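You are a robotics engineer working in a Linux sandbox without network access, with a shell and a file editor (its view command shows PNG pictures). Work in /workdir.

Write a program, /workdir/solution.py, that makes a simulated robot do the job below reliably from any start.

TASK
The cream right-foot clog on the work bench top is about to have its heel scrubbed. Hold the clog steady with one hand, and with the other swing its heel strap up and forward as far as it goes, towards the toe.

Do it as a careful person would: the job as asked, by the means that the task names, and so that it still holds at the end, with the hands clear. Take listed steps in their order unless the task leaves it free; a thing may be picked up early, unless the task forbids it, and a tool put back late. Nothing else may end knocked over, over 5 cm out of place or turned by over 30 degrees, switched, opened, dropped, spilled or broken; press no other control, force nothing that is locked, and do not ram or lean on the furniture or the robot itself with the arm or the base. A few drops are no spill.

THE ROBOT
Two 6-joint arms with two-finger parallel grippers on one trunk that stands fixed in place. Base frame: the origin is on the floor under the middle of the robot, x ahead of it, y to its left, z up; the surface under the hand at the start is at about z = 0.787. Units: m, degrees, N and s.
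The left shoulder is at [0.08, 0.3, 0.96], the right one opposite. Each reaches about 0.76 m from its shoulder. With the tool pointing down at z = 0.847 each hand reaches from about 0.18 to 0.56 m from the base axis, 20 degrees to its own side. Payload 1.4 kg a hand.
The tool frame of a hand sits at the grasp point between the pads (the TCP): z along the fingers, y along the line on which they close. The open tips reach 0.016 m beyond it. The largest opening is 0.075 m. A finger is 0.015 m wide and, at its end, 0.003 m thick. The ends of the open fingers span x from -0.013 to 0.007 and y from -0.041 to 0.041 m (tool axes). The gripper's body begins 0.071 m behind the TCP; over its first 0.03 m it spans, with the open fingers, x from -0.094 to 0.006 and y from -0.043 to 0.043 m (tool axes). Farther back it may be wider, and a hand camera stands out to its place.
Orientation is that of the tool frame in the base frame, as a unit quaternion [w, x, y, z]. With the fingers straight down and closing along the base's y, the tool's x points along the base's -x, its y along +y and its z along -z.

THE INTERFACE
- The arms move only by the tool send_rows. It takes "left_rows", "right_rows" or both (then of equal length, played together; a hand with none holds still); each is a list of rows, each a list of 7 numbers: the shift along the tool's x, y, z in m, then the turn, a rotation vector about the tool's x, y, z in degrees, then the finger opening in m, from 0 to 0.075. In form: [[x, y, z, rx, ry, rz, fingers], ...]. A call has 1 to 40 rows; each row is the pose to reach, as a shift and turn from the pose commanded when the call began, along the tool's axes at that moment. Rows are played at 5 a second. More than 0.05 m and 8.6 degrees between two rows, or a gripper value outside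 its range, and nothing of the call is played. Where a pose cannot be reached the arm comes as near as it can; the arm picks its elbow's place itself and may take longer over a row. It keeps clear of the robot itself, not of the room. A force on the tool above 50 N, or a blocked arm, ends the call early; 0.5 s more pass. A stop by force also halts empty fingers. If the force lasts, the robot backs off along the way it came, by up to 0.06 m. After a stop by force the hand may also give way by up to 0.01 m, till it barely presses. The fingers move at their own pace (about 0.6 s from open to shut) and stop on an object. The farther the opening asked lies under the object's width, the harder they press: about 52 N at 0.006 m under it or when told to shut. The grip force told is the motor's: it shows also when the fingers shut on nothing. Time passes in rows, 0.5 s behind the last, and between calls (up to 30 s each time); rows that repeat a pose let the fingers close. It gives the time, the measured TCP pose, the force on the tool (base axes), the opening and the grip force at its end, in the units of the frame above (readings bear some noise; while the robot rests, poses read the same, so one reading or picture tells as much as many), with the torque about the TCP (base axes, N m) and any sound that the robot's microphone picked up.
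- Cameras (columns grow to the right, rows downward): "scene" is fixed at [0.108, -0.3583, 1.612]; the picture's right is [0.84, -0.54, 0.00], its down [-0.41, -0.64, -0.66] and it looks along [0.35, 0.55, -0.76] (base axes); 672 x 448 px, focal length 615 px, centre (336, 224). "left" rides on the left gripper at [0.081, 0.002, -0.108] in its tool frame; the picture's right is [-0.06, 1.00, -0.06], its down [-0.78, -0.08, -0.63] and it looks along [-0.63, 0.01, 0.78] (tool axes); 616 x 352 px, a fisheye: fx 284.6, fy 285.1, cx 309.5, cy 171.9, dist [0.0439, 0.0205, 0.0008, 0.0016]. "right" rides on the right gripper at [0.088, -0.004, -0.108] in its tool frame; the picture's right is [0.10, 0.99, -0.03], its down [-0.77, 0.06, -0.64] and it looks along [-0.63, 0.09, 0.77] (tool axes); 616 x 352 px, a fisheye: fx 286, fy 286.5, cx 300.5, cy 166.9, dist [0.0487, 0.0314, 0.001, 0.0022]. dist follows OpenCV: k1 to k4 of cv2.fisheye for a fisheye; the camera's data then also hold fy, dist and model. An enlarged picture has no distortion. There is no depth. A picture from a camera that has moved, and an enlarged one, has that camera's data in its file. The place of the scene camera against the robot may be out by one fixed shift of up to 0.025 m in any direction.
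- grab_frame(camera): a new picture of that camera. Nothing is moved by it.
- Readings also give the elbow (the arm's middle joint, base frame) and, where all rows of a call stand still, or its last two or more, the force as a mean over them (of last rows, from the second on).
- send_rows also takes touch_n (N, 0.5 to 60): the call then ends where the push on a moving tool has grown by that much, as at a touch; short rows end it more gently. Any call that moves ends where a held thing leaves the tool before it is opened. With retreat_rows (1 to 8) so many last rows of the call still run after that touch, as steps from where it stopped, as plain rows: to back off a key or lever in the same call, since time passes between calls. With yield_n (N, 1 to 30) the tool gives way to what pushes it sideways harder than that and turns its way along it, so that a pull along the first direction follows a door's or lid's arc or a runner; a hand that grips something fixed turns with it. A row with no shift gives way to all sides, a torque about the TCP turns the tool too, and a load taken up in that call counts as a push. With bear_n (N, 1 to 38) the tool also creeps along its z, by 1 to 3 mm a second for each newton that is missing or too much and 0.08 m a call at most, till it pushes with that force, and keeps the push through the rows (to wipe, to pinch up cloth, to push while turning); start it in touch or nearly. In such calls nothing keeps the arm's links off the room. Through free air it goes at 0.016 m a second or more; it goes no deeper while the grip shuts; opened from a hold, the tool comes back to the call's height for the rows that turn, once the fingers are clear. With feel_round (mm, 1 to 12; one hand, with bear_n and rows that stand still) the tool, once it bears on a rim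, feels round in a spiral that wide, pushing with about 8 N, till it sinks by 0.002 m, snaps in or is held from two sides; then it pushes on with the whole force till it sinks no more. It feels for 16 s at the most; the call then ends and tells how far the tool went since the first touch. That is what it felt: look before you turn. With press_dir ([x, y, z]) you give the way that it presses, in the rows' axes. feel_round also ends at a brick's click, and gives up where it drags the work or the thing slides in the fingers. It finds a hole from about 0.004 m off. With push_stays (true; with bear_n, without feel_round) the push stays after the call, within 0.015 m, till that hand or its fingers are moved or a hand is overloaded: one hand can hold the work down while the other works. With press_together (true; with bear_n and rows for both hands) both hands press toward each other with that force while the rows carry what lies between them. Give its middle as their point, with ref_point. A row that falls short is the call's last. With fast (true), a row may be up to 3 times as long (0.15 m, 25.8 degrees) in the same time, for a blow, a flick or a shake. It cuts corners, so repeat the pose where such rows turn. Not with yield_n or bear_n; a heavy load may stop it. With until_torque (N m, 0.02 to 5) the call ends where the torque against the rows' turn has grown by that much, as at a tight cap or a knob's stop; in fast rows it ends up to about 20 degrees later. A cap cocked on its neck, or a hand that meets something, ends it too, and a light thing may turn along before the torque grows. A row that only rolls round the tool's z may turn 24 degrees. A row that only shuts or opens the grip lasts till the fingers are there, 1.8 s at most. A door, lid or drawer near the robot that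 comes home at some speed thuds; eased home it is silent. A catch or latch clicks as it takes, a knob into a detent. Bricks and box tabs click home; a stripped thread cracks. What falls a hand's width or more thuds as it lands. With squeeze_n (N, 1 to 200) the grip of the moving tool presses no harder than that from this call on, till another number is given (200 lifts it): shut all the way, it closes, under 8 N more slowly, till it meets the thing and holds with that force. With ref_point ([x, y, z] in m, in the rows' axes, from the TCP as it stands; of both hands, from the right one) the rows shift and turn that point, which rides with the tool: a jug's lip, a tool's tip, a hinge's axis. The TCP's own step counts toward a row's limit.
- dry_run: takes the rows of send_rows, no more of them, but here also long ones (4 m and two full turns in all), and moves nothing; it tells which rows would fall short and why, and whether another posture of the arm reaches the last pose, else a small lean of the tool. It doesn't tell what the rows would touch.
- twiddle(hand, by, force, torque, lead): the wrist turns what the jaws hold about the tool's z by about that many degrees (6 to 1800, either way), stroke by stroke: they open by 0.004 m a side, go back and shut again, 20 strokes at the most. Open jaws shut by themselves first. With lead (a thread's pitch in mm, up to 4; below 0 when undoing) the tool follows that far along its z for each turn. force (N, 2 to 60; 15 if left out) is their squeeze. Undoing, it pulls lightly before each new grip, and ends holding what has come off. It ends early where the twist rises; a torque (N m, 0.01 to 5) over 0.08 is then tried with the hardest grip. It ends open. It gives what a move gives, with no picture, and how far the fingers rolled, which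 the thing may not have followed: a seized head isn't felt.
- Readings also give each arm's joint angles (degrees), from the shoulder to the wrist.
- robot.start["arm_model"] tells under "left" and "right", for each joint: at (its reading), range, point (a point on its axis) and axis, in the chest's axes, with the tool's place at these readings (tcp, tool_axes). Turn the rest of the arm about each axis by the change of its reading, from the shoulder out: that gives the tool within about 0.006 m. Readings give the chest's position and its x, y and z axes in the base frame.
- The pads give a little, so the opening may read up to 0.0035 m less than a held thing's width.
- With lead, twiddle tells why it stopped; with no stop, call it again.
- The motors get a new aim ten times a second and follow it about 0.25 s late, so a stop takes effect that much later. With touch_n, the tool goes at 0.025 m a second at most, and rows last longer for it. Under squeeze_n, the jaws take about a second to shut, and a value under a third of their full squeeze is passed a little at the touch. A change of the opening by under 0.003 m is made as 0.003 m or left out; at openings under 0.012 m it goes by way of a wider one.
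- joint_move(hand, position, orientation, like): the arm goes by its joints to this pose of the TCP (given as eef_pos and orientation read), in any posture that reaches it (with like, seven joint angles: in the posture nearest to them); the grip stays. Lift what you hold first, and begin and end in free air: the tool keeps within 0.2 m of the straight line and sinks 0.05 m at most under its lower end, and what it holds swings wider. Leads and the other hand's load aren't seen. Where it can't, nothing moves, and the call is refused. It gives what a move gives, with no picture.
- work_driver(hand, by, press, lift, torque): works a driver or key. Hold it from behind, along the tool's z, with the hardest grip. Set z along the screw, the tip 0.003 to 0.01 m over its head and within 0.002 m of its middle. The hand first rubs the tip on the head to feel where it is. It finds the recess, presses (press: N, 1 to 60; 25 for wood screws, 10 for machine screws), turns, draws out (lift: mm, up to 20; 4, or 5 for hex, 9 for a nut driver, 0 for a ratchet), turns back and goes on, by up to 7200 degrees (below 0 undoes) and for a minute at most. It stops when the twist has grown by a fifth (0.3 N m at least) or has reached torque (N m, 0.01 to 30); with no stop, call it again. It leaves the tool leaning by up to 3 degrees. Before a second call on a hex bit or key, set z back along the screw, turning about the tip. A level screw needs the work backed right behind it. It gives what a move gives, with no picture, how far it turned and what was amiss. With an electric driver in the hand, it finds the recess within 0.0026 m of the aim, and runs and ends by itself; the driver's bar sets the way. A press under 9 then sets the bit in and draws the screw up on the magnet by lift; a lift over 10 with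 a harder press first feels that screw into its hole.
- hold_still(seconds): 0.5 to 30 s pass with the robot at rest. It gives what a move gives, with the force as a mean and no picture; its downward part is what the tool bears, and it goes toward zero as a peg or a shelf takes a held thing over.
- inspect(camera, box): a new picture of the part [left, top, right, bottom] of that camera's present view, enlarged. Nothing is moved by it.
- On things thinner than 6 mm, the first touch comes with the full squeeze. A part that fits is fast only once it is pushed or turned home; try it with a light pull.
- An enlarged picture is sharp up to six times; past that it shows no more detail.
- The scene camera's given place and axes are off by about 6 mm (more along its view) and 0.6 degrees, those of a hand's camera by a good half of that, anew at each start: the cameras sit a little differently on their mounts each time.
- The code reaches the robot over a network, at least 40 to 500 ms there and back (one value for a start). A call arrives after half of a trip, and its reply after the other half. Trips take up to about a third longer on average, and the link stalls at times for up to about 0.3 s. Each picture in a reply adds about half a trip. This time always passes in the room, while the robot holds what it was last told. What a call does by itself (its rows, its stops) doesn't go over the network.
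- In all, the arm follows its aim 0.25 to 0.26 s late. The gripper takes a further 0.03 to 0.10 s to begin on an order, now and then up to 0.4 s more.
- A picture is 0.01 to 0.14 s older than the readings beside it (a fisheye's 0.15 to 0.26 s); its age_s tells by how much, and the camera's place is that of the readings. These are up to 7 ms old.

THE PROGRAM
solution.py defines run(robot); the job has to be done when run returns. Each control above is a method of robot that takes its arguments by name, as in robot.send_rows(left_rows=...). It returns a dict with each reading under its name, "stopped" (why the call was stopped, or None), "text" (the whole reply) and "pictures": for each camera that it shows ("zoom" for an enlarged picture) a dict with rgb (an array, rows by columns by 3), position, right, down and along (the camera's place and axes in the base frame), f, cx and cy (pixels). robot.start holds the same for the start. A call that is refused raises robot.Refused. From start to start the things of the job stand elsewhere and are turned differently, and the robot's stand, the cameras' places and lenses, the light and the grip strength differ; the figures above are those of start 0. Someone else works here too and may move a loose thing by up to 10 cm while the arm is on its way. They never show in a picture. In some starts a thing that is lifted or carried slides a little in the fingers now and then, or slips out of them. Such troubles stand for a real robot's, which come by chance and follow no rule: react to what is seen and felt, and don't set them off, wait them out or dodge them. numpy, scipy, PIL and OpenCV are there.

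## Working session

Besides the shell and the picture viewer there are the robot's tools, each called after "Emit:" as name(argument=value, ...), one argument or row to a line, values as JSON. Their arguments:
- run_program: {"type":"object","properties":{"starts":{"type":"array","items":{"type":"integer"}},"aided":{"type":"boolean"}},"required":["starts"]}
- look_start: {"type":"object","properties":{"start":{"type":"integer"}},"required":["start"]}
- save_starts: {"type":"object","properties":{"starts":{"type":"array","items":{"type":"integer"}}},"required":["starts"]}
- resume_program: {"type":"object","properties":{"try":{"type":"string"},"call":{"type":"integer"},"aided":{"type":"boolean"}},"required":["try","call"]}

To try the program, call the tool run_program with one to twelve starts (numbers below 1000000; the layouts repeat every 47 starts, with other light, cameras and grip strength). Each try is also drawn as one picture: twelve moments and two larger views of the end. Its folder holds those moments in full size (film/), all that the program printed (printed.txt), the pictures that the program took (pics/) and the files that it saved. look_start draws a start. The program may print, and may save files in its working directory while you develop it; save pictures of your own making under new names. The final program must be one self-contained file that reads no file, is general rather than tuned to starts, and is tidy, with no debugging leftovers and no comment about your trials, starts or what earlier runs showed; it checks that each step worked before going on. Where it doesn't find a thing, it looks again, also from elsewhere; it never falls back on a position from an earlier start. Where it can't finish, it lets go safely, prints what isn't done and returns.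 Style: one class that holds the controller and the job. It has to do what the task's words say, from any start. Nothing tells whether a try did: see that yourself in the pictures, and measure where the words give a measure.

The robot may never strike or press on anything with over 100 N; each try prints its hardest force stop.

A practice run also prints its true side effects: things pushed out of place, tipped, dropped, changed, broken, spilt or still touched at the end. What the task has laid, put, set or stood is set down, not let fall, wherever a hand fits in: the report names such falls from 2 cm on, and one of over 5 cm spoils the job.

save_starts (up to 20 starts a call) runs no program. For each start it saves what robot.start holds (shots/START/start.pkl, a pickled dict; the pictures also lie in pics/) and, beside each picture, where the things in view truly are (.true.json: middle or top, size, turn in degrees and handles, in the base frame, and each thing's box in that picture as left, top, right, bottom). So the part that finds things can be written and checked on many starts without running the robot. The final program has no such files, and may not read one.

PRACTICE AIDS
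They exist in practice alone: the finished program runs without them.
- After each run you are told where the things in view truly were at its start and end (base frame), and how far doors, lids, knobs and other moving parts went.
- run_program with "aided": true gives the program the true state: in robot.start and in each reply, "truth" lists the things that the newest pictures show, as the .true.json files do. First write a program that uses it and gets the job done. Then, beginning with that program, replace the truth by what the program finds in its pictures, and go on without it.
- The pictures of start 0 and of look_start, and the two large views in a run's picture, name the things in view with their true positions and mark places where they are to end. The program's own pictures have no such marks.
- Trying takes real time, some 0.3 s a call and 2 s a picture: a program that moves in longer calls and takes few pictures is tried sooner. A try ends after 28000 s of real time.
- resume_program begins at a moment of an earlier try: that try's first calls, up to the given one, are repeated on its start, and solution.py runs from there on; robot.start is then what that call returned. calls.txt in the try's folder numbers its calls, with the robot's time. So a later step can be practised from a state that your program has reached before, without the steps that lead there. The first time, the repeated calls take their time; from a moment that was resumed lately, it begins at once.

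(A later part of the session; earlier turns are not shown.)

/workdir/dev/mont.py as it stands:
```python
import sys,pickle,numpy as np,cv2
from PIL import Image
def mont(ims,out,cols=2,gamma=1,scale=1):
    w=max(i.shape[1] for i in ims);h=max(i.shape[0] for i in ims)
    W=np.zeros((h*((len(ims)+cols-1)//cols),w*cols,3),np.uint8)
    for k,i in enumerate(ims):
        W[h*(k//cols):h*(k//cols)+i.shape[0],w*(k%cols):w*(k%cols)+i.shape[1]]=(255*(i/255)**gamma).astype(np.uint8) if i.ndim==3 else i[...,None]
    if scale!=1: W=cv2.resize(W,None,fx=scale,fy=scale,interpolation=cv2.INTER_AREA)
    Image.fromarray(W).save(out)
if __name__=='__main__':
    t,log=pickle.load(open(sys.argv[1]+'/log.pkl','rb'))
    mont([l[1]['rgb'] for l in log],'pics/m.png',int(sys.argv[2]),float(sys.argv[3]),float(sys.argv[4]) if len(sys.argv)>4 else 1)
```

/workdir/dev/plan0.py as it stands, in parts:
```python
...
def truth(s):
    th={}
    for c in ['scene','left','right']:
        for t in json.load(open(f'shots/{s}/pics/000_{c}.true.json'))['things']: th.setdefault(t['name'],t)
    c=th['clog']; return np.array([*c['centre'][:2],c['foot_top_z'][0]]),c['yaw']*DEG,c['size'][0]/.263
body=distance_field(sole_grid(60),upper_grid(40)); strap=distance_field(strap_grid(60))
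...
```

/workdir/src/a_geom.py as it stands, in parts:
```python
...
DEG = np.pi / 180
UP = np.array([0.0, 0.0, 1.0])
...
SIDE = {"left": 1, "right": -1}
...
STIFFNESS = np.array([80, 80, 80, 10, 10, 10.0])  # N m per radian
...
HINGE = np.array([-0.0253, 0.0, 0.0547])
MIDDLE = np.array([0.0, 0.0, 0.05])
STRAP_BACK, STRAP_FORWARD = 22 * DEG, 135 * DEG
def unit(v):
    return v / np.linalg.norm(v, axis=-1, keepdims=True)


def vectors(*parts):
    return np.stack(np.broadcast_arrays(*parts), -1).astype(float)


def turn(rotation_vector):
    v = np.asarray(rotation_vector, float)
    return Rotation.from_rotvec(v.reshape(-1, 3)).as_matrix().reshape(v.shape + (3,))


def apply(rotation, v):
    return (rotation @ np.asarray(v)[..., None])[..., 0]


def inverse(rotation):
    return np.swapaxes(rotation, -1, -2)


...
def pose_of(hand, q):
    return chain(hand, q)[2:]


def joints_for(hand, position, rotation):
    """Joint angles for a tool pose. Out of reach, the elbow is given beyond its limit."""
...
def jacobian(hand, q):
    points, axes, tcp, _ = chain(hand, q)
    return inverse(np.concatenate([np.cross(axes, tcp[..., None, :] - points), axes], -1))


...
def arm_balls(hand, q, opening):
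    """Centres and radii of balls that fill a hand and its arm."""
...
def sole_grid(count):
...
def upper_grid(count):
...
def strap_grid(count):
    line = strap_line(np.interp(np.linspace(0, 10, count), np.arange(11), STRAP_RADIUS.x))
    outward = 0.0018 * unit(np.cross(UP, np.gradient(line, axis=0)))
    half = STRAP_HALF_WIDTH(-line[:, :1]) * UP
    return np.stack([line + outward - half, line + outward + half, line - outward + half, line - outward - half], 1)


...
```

```bash
cd /workdir && python3 dev/plan1.py
```

```text
0 -4 1.8(0.3) l 0.30 0 26 -90 48 8 22 | 135 -18 45 10 -1 g25 j10 1s
1 -71 2.5(0.4) l 0.00 30 18 -70 37 11 15 | 50 -24 22 20 -1 g14 j49 | 135 -18 30 0 -1 g24 j45 2s
2 151 7.6(6.9) l -0.75 45 18 -110 10 -1 9 | 135 18 -22 0 1 g37 j20 0s
3 [ 0.46 -0.2   0.63] 100 NONE
4 -27 3.0(0.6) l 0.30 -30 18 70 40 9 18 | 64 -24 22 20 1 g30 j12 | 135 -12 0 -10 -1 g68 j14 2s
5 -68 1.0(0.1) l 0.15 0 18 -90 38 14 16 | 135 -18 15 10 -1 g12 j19 1s
6 -43 0.8(0.0) l 0.15 0 26 -90 49 11 28 | 135 -18 30 0 -1 g15 j42 0s
7 22 1.7(0.2) r -0.15 15 18 90 37 9 31 | 64 18 7 10 1 g16 j22 | 135 18 -22 -10 1 g68 j21 2s
8 99 7.4(0.4) r 0.30 -15 18 70 35 10 21 | 36 24 -38 30 1 g3 j24 | 64 24 -22 30 1 g5 j25 | 135 12 -22 0 1 g26 j37 5s
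9 0 2.0(0.5) r -0.30 15 26 110 27 7 21 | 64 12 -7 10 1 g19 j26 | 135 18 -22 -10 1 g70 j18 3s
10 -166 2.8(1.7) r 0.45 -45 18 70 35 2 16 | 135 -18 30 -10 -1 g15 j12 0s
11 -173 7.9(1.9) l -0.60 30 18 -70 34 2 13 | 36 24 -38 30 1 g40 j16 | 64 18 -45 30 1 g45 j21 | 120 24 -15 10 1 g65 j16 | 135 0 0 0 1 g86 j50 0s
12 138 6.9(0.3) r 0.45 15 18 90 35 11 18 | 50 24 -38 30 1 g2 j19 | 106 18 -7 30 1 g31 j20 | 135 0 0 0 1 g120 j39 11s
13 [0.61 0.15 0.73] 146 NONE
14 137 6.2(0.2) r 0.15 -30 26 90 47 10 24 | 50 -24 45 30 -1 g30 j14 | 92 -24 30 30 -1 g60 j9 | 135 -12 0 10 1 g111 j19 0s
15 -15 1.7(0.3) l 0.30 15 26 -90 21 9 20 | 135 -18 38 20 -1 g22 j30 0s
16 [ 0.59 -0.05  0.72] 139 NONE
17 -106 2.0(0.3) l 0.00 15 18 -70 31 10 21 | 78 -24 22 10 -1 g9 j11 | 135 -6 0 0 -1 g77 j25 1s
18 -120 2.0(0.2) l 0.00 15 26 -70 45 11 25 | 78 -24 22 20 -1 g16 j18 | 135 -6 7 0 -1 g84 j20 2s
19 [ 0.67 -0.14  0.73] -113 NONE
20 66 0.7(0.1) r -0.15 0 26 90 49 10 29 | 135 18 -22 0 1 g18 j23 13s
21 30 2.6(0.1) r -0.15 0 18 90 34 12 36 | 92 24 0 0 1 g20 j21 | 135 18 -38 -30 1 g91 j24 0s
22 110 13.3(11.9) l 0.75 -60 18 110 10 -5 16 | 50 6 -15 0 1 g18 j17 | 135 -6 -38 0 1 g14 j20 0s
23 17 1.0(0.4) r -0.30 0 26 110 28 9 16 | 135 12 -22 0 1 g17 j27 1s
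24 33 1.3(0.2) r -0.30 0 18 90 33 9 21 | 135 12 0 20 1 g22 j15 0s
25 -47 1.3(0.2) l 0.15 -15 18 -90 33 9 24 | 135 -12 0 20 -1 g12 j18 1s
26 9 1.2(0.2) r -0.30 0 18 90 37 9 23 | 135 18 -38 10 1 g26 j19 1s
27 -61 0.8(0.0) l 0.15 0 26 -90 40 11 22 | 135 -18 30 0 -1 g15 j31 0s
28 34 0.9(0.0) r 0.00 15 26 90 47 11 37 | 135 18 -30 0 1 g12 j29 3s
29 90 1.8(0.3) r 0.00 -15 18 70 33 11 25 | 64 24 -22 10 1 g14 j17 | 135 12 -15 0 1 g58 j32 2s
30 -171 14.4(12.0) r 0.75 -60 18 110 10 -5 15 | 78 -18 52 20 -1 g46 j17 | 135 -18 22 10 -1 g22 j26 0s
31 60 0.9(0.1) r -0.15 0 26 90 49 10 31 | 135 18 -15 10 1 g12 j17 13s
32 24 2.4(0.0) r 0.00 0 26 90 35 12 32 | 120 24 -22 0 1 g12 j19 | 135 18 -45 -10 1 g121 j15 1s
33 0 2.0(0.5) r -0.30 15 26 110 28 7 20 | 50 12 -7 10 1 g20 j34 | 135 18 -30 0 1 g55 j17 1s
34 [ 0.41 -0.23  0.74] 110 NONE
35 -68 0.8(0.0) l 0.15 0 26 -90 50 11 19 | 135 -18 30 0 -1 g15 j29 0s
36 42 1.2(0.2) r -0.30 -15 18 90 33 10 43 | 135 12 -22 10 1 g10 j14 2s
37 -81 1.5(0.1) l 0.00 -15 18 -90 31 12 24 | 64 -24 7 10 -1 g15 j15 | 135 -6 0 0 -1 g59 j41 4s
38 [ 0.55 -0.07  0.66] -150 NONE
39 166 14.0(12.1) l -0.75 30 18 70 19 -5 8 | 78 18 -38 20 1 g40 j19 | 135 6 -7 10 1 g48 j24 0s
40 164 13.3(11.7) l -0.75 60 26 -110 18 -5 35 | 92 24 -22 0 1 g29 j13 | 135 12 -7 0 1 g12 j28 0s
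41 -57 0.9(0.1) l 0.15 -15 18 -90 38 11 18 | 135 -12 15 10 -1 g12 j23 0s
42 37 1.1(0.0) r 0.00 15 26 90 45 11 50 | 135 18 -30 0 1 g12 j12 0s
43 43 0.9(0.1) r -0.15 0 18 90 34 12 19 | 135 18 -30 0 1 g14 j25 2s
44 -75 1.1(0.4) l 0.30 0 18 -90 34 8 16 | 135 -12 15 10 -1 g14 j23 2s
45 -109 2.1(0.3) l 0.00 30 18 -70 35 12 27 | 78 -24 22 20 -1 g15 j17 | 135 -12 0 0 -1 g81 j29 1s
46 -138 5.4(4.7) r 0.75 -45 18 90 11 0 16 | 135 -18 7 0 -1 g39 j20 10s
```

```bash
cd /workdir
cat > dev/e10.py <<'E'
import pickle
def run(robot):
    r=robot.start
    def q(h):
        j=np.array(r[h+'_joint angles'])*DEG; s=SIDE[h]; return np.array([-s*j[0],j[1],j[3],j[4],s*(j[5]-np.pi/2),-s*j[6]])
    aim={h:q(h) for h in SIDE}; log=[]
    def go(T,still=2):
        nonlocal r
        n=max(int(abs(T[h]-aim[h]).sum()/(7*DEG))+1 for h in T); n=min(n,36); R={}
        for h in T:
            qs=np.linspace(aim[h],T[h],n+1)[1:]; qs=np.r_[qs,qs[-1:].repeat(still,0)]
            p0,R0=pose_of(h,aim[h]); p,Rr=pose_of(h,qs)
            R[h+'_rows']=np.c_[(p-p0)@R0,Rotation.from_matrix(R0.T@Rr).as_rotvec(degrees=True),np.zeros(len(p))].tolist(); aim[h]=T[h]
        r=robot.send_rows(**R); log.append((dict(aim),{h:q(h) for h in SIDE},r))
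    go({h:joints_for(h,pose_of(h,aim[h])[0]+[0,0,.04],pose_of(h,aim[h])[1]) for h in SIDE})
    q0=np.array([0,25,75,20,0,0])*DEG
    go({h:(aim[h]+q0)/2+[0,-.2,0,0,0,0] for h in SIDE})
    go({h:q0 for h in SIDE})
    g=np.random.default_rng(1)
    for i in range(16):
        go({h:q0+g.uniform(-1,1,6)*np.array([6,6,6,15,15,15])*DEG for h in SIDE},still=[0,2,5,2][i%4])
        if i%4 in (0,1): r=robot.hold_still(seconds=3); log.append((dict(aim),{h:q(h) for h in SIDE},r))
    pickle.dump(log,open('log.pkl','wb'))
E
cat src/a_geom.py dev/e10.py > solution.py
```

```text
(no output)
```

Emit:
run_program(
  starts=[3,8,11],
  aided=true,
)

```text
start 3: the program ran to its end; ended at 83 s after 27 calls; force stops 0; side effects: none; picture: runs/016_start3/film.png
truly, at the start (base frame, m): clog middle [0.456, -0.203, 0.67], turned 100.0 degrees; right heel strap middle [0.471, -0.275, 0.695], turned to 22.0 degrees (shut 8.0, open 135.0)
truly, at the end (base frame, m): clog middle [0.456, -0.203, 0.67], turned 100.0 degrees; right heel strap middle [0.471, -0.275, 0.695], turned to 22.0 degrees (shut 8.0, open 135.0)
truly, parts that move: right heel strap turns from 8 (shut) to 135 (open) degrees: 22 at the start, 22 to 22 on the way, 22 at the end; brush drawer slides from 0 (shut) to 314 (open) mm: 0 at the start, 0 to 0 on the way, 0 at the end

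start 8: the program ran to its end; ended at 87 s after 27 calls; force stops 0; side effects: none; picture: runs/016_start8/film.png
truly, at the start (base frame, m): clog middle [0.665, 0.152, 0.693], turned 99.0 degrees; right heel strap middle [0.678, 0.08, 0.718], turned to 22.0 degrees (shut 8.0, open 135.0); polish drawer middle [0.594, -0.11, 0.552], slid to 0.0 (shut 0.0, open 0.313)
truly, at the end (base frame, m): clog middle [0.665, 0.152, 0.693], turned 99.0 degrees; right heel strap middle [0.678, 0.08, 0.718], turned to 22.0 degrees (shut 8.0, open 135.0)
truly, parts that move: right heel strap turns from 8 (shut) to 135 (open) degrees: 22 at the start, 22 to 22 on the way, 22 at the end; polish drawer slides from 0 (shut) to 313 (open) mm: 0 at the start, 0 to 0 on the way, 0 at the end; brush drawer slides from 0 (shut) to 313 (open) mm: 0 at the start, 0 to 0 on the way, 0 at the end

start 11: the program ran to its end; ended at 84 s after 27 calls; force stops 0; side effects: none; picture: runs/016_start11/film.png
truly, at the start (base frame, m): clog middle [0.538, 0.054, 0.713], turned -173.0 degrees; right heel strap middle [0.613, 0.066, 0.739], turned to 22.0 degrees (shut 8.0, open 135.0); brush drawer middle [0.497, 0.388, 0.568], slid to 0.0565 (shut 0.0, open 0.325)
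truly, at the end (base frame, m): clog middle [0.538, 0.054, 0.713], turned -173.0 degrees; right heel strap middle [0.613, 0.066, 0.739], turned to 22.0 degrees (shut 8.0, open 135.0)
truly, parts that move: right heel strap turns from 8 (shut) to 135 (open) degrees: 22 at the start, 22 to 22 on the way, 22 at the end; brush drawer slides from 0 (shut) to 325 (open) mm: 56.5 at the start, 56.5 to 56.5 on the way, 56.5 at the end
```

```bash
cd /workdir && python3 - <<'E'
exec(open('src/a_geom.py').read())
import pickle
np.set_printoptions(precision=2,suppress=True,linewidth=170)
for n in (3,8,11):
    log=pickle.load(open(f'runs/016_start{n}/log.pkl','rb'))
    for h in SIDE:
        A=np.array([l[0][h] for l in log])/DEG; Q=np.array([l[1][h] for l in log])/DEG
        W=np.array([(jacobian(h,l[1][h]).T@np.r_[l[2][h+'_wrist_force'],l[2][h+'_moment']])/STIFFNESS for l in log])/DEG
        dA=np.diff(A,axis=0); dQ=np.diff(Q,axis=0); E=(Q-A)[1:]; still=abs(dA).sum(1)==0
        pos=[np.median(E[3:][dQ[3:,j]>1,j]) for j in range(6)]; neg=[np.median(E[3:][dQ[3:,j]<-1,j]) for j in range(6)]
        sd=[np.sqrt((np.var(E[3:][dQ[3:,j]>1,j])+np.var(E[3:][dQ[3:,j]<-1,j]))/2) for j in range(6)]
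        print(n,h[0],'band',(np.array(neg)-pos)/2,'bias',(np.array(neg)+pos)/2,'sd',np.array(sd))
        print('     creep',abs(dQ[still]).max(0),'aim-inferred',(A-(Q-W)).mean(0),(A-(Q-W)).std(0))
E
```

```text
3 l band [0.22 0.52 0.22 0.43 0.34 0.31] bias [-0.03  0.12  1.92 -2.06  0.05 -0.02] sd [0.05 0.23 0.62 0.35 0.14 0.12]
     creep [0.1 0.  0.  0.  0.1 0.1] aim-inferred [-0.02 -0.06 -2.16  2.18 -0.07  0.04] [0.24 0.74 0.76 4.65 0.72 0.3 ]
3 r band [0.14 0.45 0.48 0.52 0.33 0.27] bias [-0.04  0.17  3.59 -3.39 -0.02 -0.06] sd [0.07 0.15 0.39 0.3  0.15 0.09]
     creep [0.1 0.  0.1 0.  0.1 0. ] aim-inferred [-0.11 -0.02 -3.47  3.13 -0.3   0.02] [0.24 0.59 0.64 3.82 0.71 0.31]
8 l band [0.2  0.75 0.2  0.44 0.31 0.3 ] bias [-0.01  0.17 -0.01  0.26  0.01  0.02] sd [0.16 0.2  0.31 0.35 0.21 0.07]
     creep [0.  0.1 0.  0.  0.1 0. ] aim-inferred [ 0.    0.01  0.   -0.09 -0.11  0.01] [0.28 0.71 0.56 3.71 0.79 0.33]
8 r band [0.18 0.68 0.29 0.46 0.37 0.38] bias [-0.05 -0.02  0.16  0.12 -0.    0.07] sd [0.17 0.32 0.65 0.45 0.13 0.14]
     creep [0.  0.1 0.1 0.1 0.1 0. ] aim-inferred [-0.   -0.18 -0.25 -1.37 -0.09  0.01] [0.28 0.71 0.81 4.2  0.65 0.3 ]
11 l band [0.21 0.68 0.47 0.52 0.39 0.3 ] bias [-0.06  0.08  0.    0.19  0.06 -0.03] sd [0.06 0.1  0.15 0.2  0.11 0.13]
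     creep [0.  0.  0.1 0.  0.1 0.1] aim-inferred [0.09 0.02 0.17 0.85 0.04 0.  ] [0.21 0.79 0.73 5.3  0.62 0.3 ]
11 r band [0.16 0.66 0.39 0.57 0.29 0.34] bias [-0.04  0.19  0.12 -0.04  0.08 -0.09] sd [0.09 0.14 0.29 0.26 0.17 0.12]
     creep [0.1 0.1 0.1 0.8 0.1 0.1] aim-inferred [ 0.05 -0.15 -0.02 -0.12 -0.22  0.16] [0.22 0.77 0.87 5.3  0.75 0.31]
```

```bash
cd /workdir
cat > src/b_vision.py <<'E'
# What the pictures estimate, in one vector: the clog's place, yaw, size and strap angle, each
# camera's shift and turn on its mount, and how far each arm's joints are from their readings.
PLACE, YAW, SIZE, STRAP = slice(0, 3), 3, 4, 5
MOUNT = {"scene": slice(6, 12), "left": slice(12, 18), "right": slice(18, 24)}
OFFSET = {"left": slice(24, 30), "right": slice(30, 36)}
FIRST_GUESS = np.r_[0.53, 0, 0.73, 0, 0.95, STRAP_BACK, np.zeros(30)]
FIRST_SPREAD = np.r_[0.2, 0.2, 0.06, np.pi, 0.05, 3 * DEG, 0.01, 0.01, 0.016, [0.4 * DEG] * 3,
                     ([0.0025] * 3 + [0.3 * DEG] * 3) * 2, [1.8 * DEG] * 12]


def clog_mesh():
    """Corners, whether each belongs to the strap, quads, and edges as two corners and two quads."""
    grids = [sole_grid(31), upper_grid(19), strap_grid(31)]
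    corners = np.concatenate([g.reshape(-1, 3) for g in grids])
    quads, first = [], 0
    for grid in grids:
        index = first + np.arange(grid.size // 3).reshape(grid.shape[:2])
        beside = np.roll(index, -1, 1)
        quads += np.stack([index[:-1], index[1:], beside[1:], beside[:-1]], -1).reshape(-1, 4).tolist()
        first += index.size
    edges = {}
    for number, quad in enumerate(quads):
        for i in range(4):
            edges.setdefault(tuple(sorted((quad[i - 1], quad[i]))), []).append(number)
    on_strap = np.arange(first) >= first - grids[-1].size // 3
    return corners, on_strap, np.array(quads), np.array([[*ends, at[0], at[-1]] for ends, at in edges.items()])


CORNERS, ON_STRAP, QUADS, EDGES = clog_mesh()


def strap_turn(angle):
    return turn(np.multiply.outer(angle, [0, 1, 0]))


def in_base(state, points, on_strap):
    """Points of the clog or of its strap in the base frame, for one state or many."""
    points = np.where(np.asarray(on_strap)[..., None], HINGE + points @ inverse(strap_turn(state[..., STRAP])), points)
    heading = turn(state[..., YAW, None] * UP)
    return state[..., None, PLACE] + state[..., None, None, SIZE] * (points @ inverse(heading))


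def camera_pose(shot, state):
    camera, position, axes = shot["camera"], shot["position"], shot["axes"]
    if camera in SIDE:
        read_tcp, read_axes = pose_of(camera, shot["joints"][camera])
        tcp, tool_axes = pose_of(camera, shot["joints"][camera] + state[..., OFFSET[camera]])
        error = tool_axes @ read_axes.T
        position, axes = tcp + apply(error, position - read_tcp), error @ axes
    mount = state[..., MOUNT[camera]]
    return position + apply(axes, mount[..., :3]), axes @ turn(mount[..., 3:])


def to_pixels(shot, state, points):
    position, axes = camera_pose(shot, state)
    x, y, z = np.moveaxis((points - position[..., None, :]) @ axes, -1, 0)
    if shot.get("model") == "fisheye":
        aside = np.hypot(x, y) + 1e-9
        angle = np.arctan2(aside, z)
        gain = angle * np.polyval([*shot["dist"][::-1], 1], angle ** 2) / aside
    else:
        gain = 1 / np.maximum(z, 0.01)
    return vectors(shot["cx"] + shot["f"] * gain * x, shot["cy"] + shot.get("fy", shot["f"]) * gain * y)


def pixels_per_mm(shot, state):
    return shot["f"] / np.linalg.norm(state[PLACE] + MIDDLE - camera_pose(shot, state)[0]) / 1000


def sample(image, pixels):
    return ndimage.map_coordinates(image, [pixels[..., 1], pixels[..., 0]], order=1, mode="nearest")


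def in_view(shot, state, points):
    """Which points lie inside the picture and behind neither arm."""
    pixels = to_pixels(shot, state, points)
    seen = ((pixels > 4) & (pixels < np.array(shot["light"].shape[::-1]) - 5)).all(-1)
    eye = camera_pose(shot, state)[0]
    sight, depth = unit(points - eye), np.linalg.norm(points - eye, axis=-1)
    for hand in SIDE:
        centres, radii = arm_balls(hand, shot["joints"][hand] + state[OFFSET[hand]], shot["opening"][hand])
        nearest = eye + np.clip(sight @ (centres - eye).T, 0, depth[:, None])[..., None] * sight[:, None]
        margin = 0.003 if hand == shot["camera"] else 0.008
        apart = np.linalg.norm(centres - eye, axis=-1) > radii + 0.03
        seen &= ~((np.linalg.norm(nearest - centres, axis=-1) < radii + margin) & apart).any(-1)
    return seen


def outline(shot, state):
    """The model's visible silhouette: points on it, whether on the strap, and outward normals in the picture."""
    corners = in_base(state, CORNERS, ON_STRAP)
    pixels = np.clip(to_pixels(shot, state, corners), -2000, 2000)
    quads = pixels[QUADS]
    mask = np.zeros(2 * np.array(shot["light"].shape), np.uint8)
    for quad in np.round(quads * 32).astype(np.int32):
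        cv2.fillConvexPoly(mask, quad, 1, cv2.LINE_8, 4)
    a, b = quads[:, 2] - quads[:, 0], quads[:, 3] - quads[:, 1]
    facing = a[:, 0] * b[:, 1] > a[:, 1] * b[:, 0]
    ends = EDGES[(facing[EDGES[:, 2]] != facing[EDGES[:, 3]]) | (EDGES[:, 2] == EDGES[:, 3]), :2]
    ends = ends[np.linalg.norm(pixels[ends[:, 1]] - pixels[ends[:, 0]], axis=-1) > 2 * pixels_per_mm(shot, state)]
    normals = unit((pixels[ends[:, 1]] - pixels[ends[:, 0]])[:, ::-1] * [1, -1])
    behind, ahead = (sample(mask, 2 * (pixels[ends].mean(1) + step * normals)).astype(int) for step in (-1.1, 1.1))
    keep = (behind != ahead) & in_view(shot, state, corners[ends].mean(1))
    return CORNERS[ends[keep]].mean(1), ON_STRAP[ends[keep, 0]], (normals * (behind - ahead)[:, None])[keep]


def cream_map(shot, state, around):
    """How much each pixel looks like the clog: yellower than the bench mat, but not as yellow as wood."""
    across = np.linspace(-around, around, 25)
    mat = state[PLACE] + vectors(across[:, None], across, 0).reshape(-1, 3)
    pixels = to_pixels(shot, state, mat)[in_view(shot, state, mat)]
    if len(pixels) < 10:
        return np.zeros_like(shot["light"])
    yellower = shot["yellow"] - np.percentile(sample(shot["yellow"], pixels), 30)
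    lighter = shot["light"] - np.median(sample(shot["light"], pixels))
    cream = np.interp(yellower, [0, 0.16, 0.4, 0.6], [0, 1, 1, 0]) * np.interp(lighter, [-1.3, -0.8], [0, 1])
    return cream.astype(np.float32)


def rough_fit(shot, cream, state, covariance, blurs_mm, rng, count=300):
    """Draws states ever closer round those whose silhouette parts cream from the rest. Gives score and state."""
    score = 0.0
    for blur_mm in blurs_mm:
        points, on_strap, normals = outline(shot, state)
        if len(points) < 20:
            return 0.0, state
        blur = max(blur_mm * pixels_per_mm(shot, state), 1)
        image = cv2.GaussianBlur(cream, (0, 0), blur)
        guesses = rng.multivariate_normal(state, covariance, count, method="eigh", check_valid="ignore")
        pixels = to_pixels(shot, guesses, in_base(guesses, points, on_strap))
        step = 1.5 * blur * normals
        scores = (sample(image, pixels - step) - sample(image, pixels + step)).sum(-1) / (len(points) + 20)
        best = guesses[np.argsort(scores)[-count // 12:]]
        score, state, covariance = scores.max(), best.mean(0), 0.85 * np.cov(best.T) + 0.15 * covariance
    return score, state


def find_edges(shot, pixels, normals, reach):
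    """How far along each normal the clog's edge lies in the picture, and how sure that is."""
    steps = np.arange(-2 * np.ceil(reach) - 4, 2 * np.ceil(reach) + 5) / 2
    lines = (pixels[:, None] + normals[:, None] * steps[:, None]
             + np.multiply.outer([-1.5, 0, 1.5], normals[:, None, ::-1] * [1, -1]))
    yellow, light = sample(shot["yellow"], lines).mean(0), np.exp(sample(shot["light"], lines).mean(0))
    fall = ndimage.correlate1d(yellow, np.array([1, 1, 1, 1, 0, -1, -1, -1, -1]) / 4)[:, 4:-4]
    contrast = np.abs(light[:, 6:-2] - light[:, 2:-6]) / light.mean(1, keepdims=True)
    strength = fall + 0.25 * contrast * np.clip(fall / 0.04 + 0.3, 0, 1)
    steps = steps[4:-4]
    best = np.argmax(strength * (1 - 0.4 * (steps / steps[-1]) ** 2), 1)
    sure = np.clip((strength[np.arange(len(best)), best] - 0.03) / 0.07, 0, 1)
    return steps[best], sure * (np.abs(steps[best]) < steps[-1])


def fine_fit(shot, state, prior, covariance):
    """An iterated Kalman update on the silhouette's edges. Gives the share that fits, state and covariance."""
    information = np.linalg.inv(covariance)
    for reach_mm in (12, 9, 6, 4, 3, 3):
        points, on_strap, normals = outline(shot, state)
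        if len(points) < 20:
            return 0.0, prior, covariance
        scale = pixels_per_mm(shot, state)
        reach = max(reach_mm * scale, 2.5)
        nudged = state + 1e-6 * np.eye(len(state) + 1, len(state))
        pixels = to_pixels(shot, nudged, in_base(nudged, points, on_strap))
        slopes = ((pixels[:-1] - pixels[-1]) * normals).sum(-1).T / 1e-6
        misses, sure = find_edges(shot, pixels[-1], normals, reach)
        change = np.zeros_like(state)
        for _ in range(5):
            weights = sure / (1 + ((misses - slopes @ change) / (0.3 * reach)) ** 2) / (1 + (2 * scale) ** 2)
            total = information + slopes.T @ (slopes * weights[:, None])
            change = np.linalg.solve(total, slopes.T @ (weights * misses) + information @ (prior - state))
        state = state + change
    return np.mean((sure > 0.2) * (np.abs(misses) < 0.6 * reach)), state, np.linalg.inv(total)


def read_joints(reply, hand):
    j = np.array(reply[hand + "_joint angles"]) * DEG
    return np.array([-SIDE[hand] * j[0], j[1], j[3], j[4], SIDE[hand] * (j[5] - np.pi / 2), -SIDE[hand] * j[6]])


def make_shot(camera, picture, reply):
    """A picture with its colour maps and the arms' readings."""
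    log = np.log(cv2.GaussianBlur(np.asarray(picture["rgb"], np.float32), (0, 0), 0.7) + 6)
    axes = Rotation.from_matrix(np.stack([picture[key] for key in ("right", "down", "along")], -1)).as_matrix()
    return {**picture, "camera": camera, "position": np.array(picture["position"]), "axes": axes,
            "yellow": log @ np.float32([0.35, 0.65, -1]), "light": log.mean(-1),
            "joints": {hand: read_joints(reply, hand) for hand in SIDE},
            "opening": {hand: reply[hand + "_finger_gap"] for hand in SIDE}}


def search(shot, state, covariance, rng):
    """Looks for the clog all over the bench, turned any way. Gives what fine_fit gives."""
    state, covariance = state.copy(), covariance.copy()
    state[:2] = FIRST_GUESS[:2]
    covariance[[0, 1, YAW], :] = covariance[:, [0, 1, YAW]] = 0
    covariance[[0, 1, YAW], [0, 1, YAW]] = np.square([0.03, 0.03, 15 * DEG])
    cream = cream_map(shot, state, 0.25)
    scale = pixels_per_mm(shot, state)
    blobs = cv2.GaussianBlur(cream, (0, 0), 35 * scale) - cv2.GaussianBlur(cream, (0, 0), 110 * scale)
    places = vectors(np.arange(0.22, 0.95, 0.015)[:, None], np.arange(-0.6, 0.6, 0.015), state[PLACE][2])
    seen = in_view(shot, state, places.reshape(-1, 3) + MIDDLE).reshape(places.shape[:2])
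    response = sample(blobs, to_pixels(shot, state, places + MIDDLE)) * seen
    peaks = (response == ndimage.maximum_filter(response, 13)) & (response > max(0.08, 0.4 * response.max()))
    rough = []
    for place in places[peaks][np.argsort(-response[peaks])[:4]]:
        sight = place + MIDDLE - shot["position"]
        along_sight = np.eye(len(state))
        along_sight[:2, 2] = sight[:2] / sight[2]
        spread = along_sight @ covariance @ along_sight.T
        for yaw in np.arange(0, 360, 30) * DEG:
            state[PLACE], state[YAW] = place, yaw
            rough.append((*rough_fit(shot, cream, state.copy(), spread, (16, 10, 6, 4), rng), spread))
    rough.sort(key=lambda fit: -fit[0])
    fits = [(0.0, state, covariance)]
    for _, guess, spread in rough[:6]:
        prior = state.copy()
        prior[:2] = guess[:2] - spread[:2, 2] / spread[2, 2] * (guess[2] - state[2])
        prior[YAW] = guess[YAW]
        fits.append(fine_fit(shot, guess, prior, spread))
    return max(fits, key=lambda fit: fit[0])


E
cat > dev/lib.py <<'E'
import sys,json,time,pickle,glob
for f in sorted(glob.glob('/workdir/src/*.py')): exec(compile(open(f).read(),f,'exec'))
from mont import mont
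def truth(s):
    th={}
    for c in ['scene','left','right']:
        for t in json.load(open(f'/workdir/shots/{s}/pics/000_{c}.true.json'))['things']: th.setdefault(t['name'],t)
    c=th['clog']; return np.array([*c['centre'][:2],c['foot_top_z'][0]]),c['yaw']*DEG,c['size'][0]/.263
def draw(shot,state,size=300,text='',crop=True):
    P,S,N=outline(shot,state); uv=to_pixels(shot,state,in_base(state,P,S)) if len(P) else np.array([[0,0],[600,400.]])
    lo,hi=(uv.min(0)-20,uv.max(0)+20) if crop else (np.zeros(2),np.array(shot['light'].shape[::-1])); k=size/(hi-lo).max()
    g=(255*(shot['rgb']/255)**0.75).astype(np.uint8)
    im=cv2.warpAffine(g,np.array([[k,0,-k*lo[0]],[0,k,-k*lo[1]]]),(size,size if crop else int(hi[1]*k)),flags=cv2.INTER_CUBIC)
    for p in uv: cv2.circle(im,tuple(np.round((p-lo)*k*16).astype(int).tolist()),16,(255,0,0),-1,cv2.LINE_AA,4)
    cv2.putText(im,text,(3,14),0,.45,(0,255,255),1)
    return im
E
cat > dev/t_search.py <<'E'
from lib import *
from multiprocessing import Pool
def one(n):
    d=pickle.load(open(f'shots/{n}/start.pkl','rb')); shot=make_shot('scene',d['pictures']['scene'],d); t=time.time()
    sc,st,cov=search(shot,FIRST_GUESS,np.diag(FIRST_SPREAD**2),np.random.default_rng(0))
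    o,yaw,s=truth(n); e=np.degrees(np.arccos(unit(st[:3]-shot['position'])@unit(o-shot['position']))); ey=((st[YAW]-yaw)/DEG+180)%360-180
    bad=e>2.5 or abs(ey)>6
    return n,sc,e,ey,time.time()-t,draw(shot,st,360,'%d %.2f'%(n,sc),not bad),bad
if __name__=='__main__':
    cv2.setNumThreads(1)
    R=Pool(2).map(one,range(60))
    print(' '.join('%d:%.2f%s'%(r[0],r[1],'BAD(%.0f,%.0f)'%r[2:4] if r[6] else '') for r in R)); print(np.mean([r[4] for r in R]))
    R.sort(key=lambda r:r[1]-r[6]); mont([r[5] for r in R[:12]],'pics/m.png',4)
E
OMP_NUM_THREADS=1 OPENBLAS_NUM_THREADS=1 python3 dev/t_search.py
```

```text
0:0.79 1:0.96 2:0.86 3:0.86 4:0.90 5:0.88 6:0.96 7:0.87 8:0.87 9:0.96 10:0.76 11:0.82 12:0.91 13:0.95 14:0.89 15:0.95 16:0.78 17:0.85 18:0.77 19:0.76 20:0.90 21:0.87 22:0.89 23:0.97 24:0.68 25:0.94 26:0.91 27:0.98 28:0.95 29:0.96 30:0.84 31:0.94 32:0.89 33:0.90 34:0.83 35:0.90 36:1.00 37:0.89 38:0.82 39:0.85 40:0.88 41:0.87 42:0.80 43:0.84 44:0.96 45:0.91 46:0.85 47:0.83 48:0.94 49:0.87 50:0.90 51:0.91 52:0.88 53:0.90 54:0.92 55:0.84 56:0.94 57:0.70 58:0.85 59:0.90
1.0613368074099223
```

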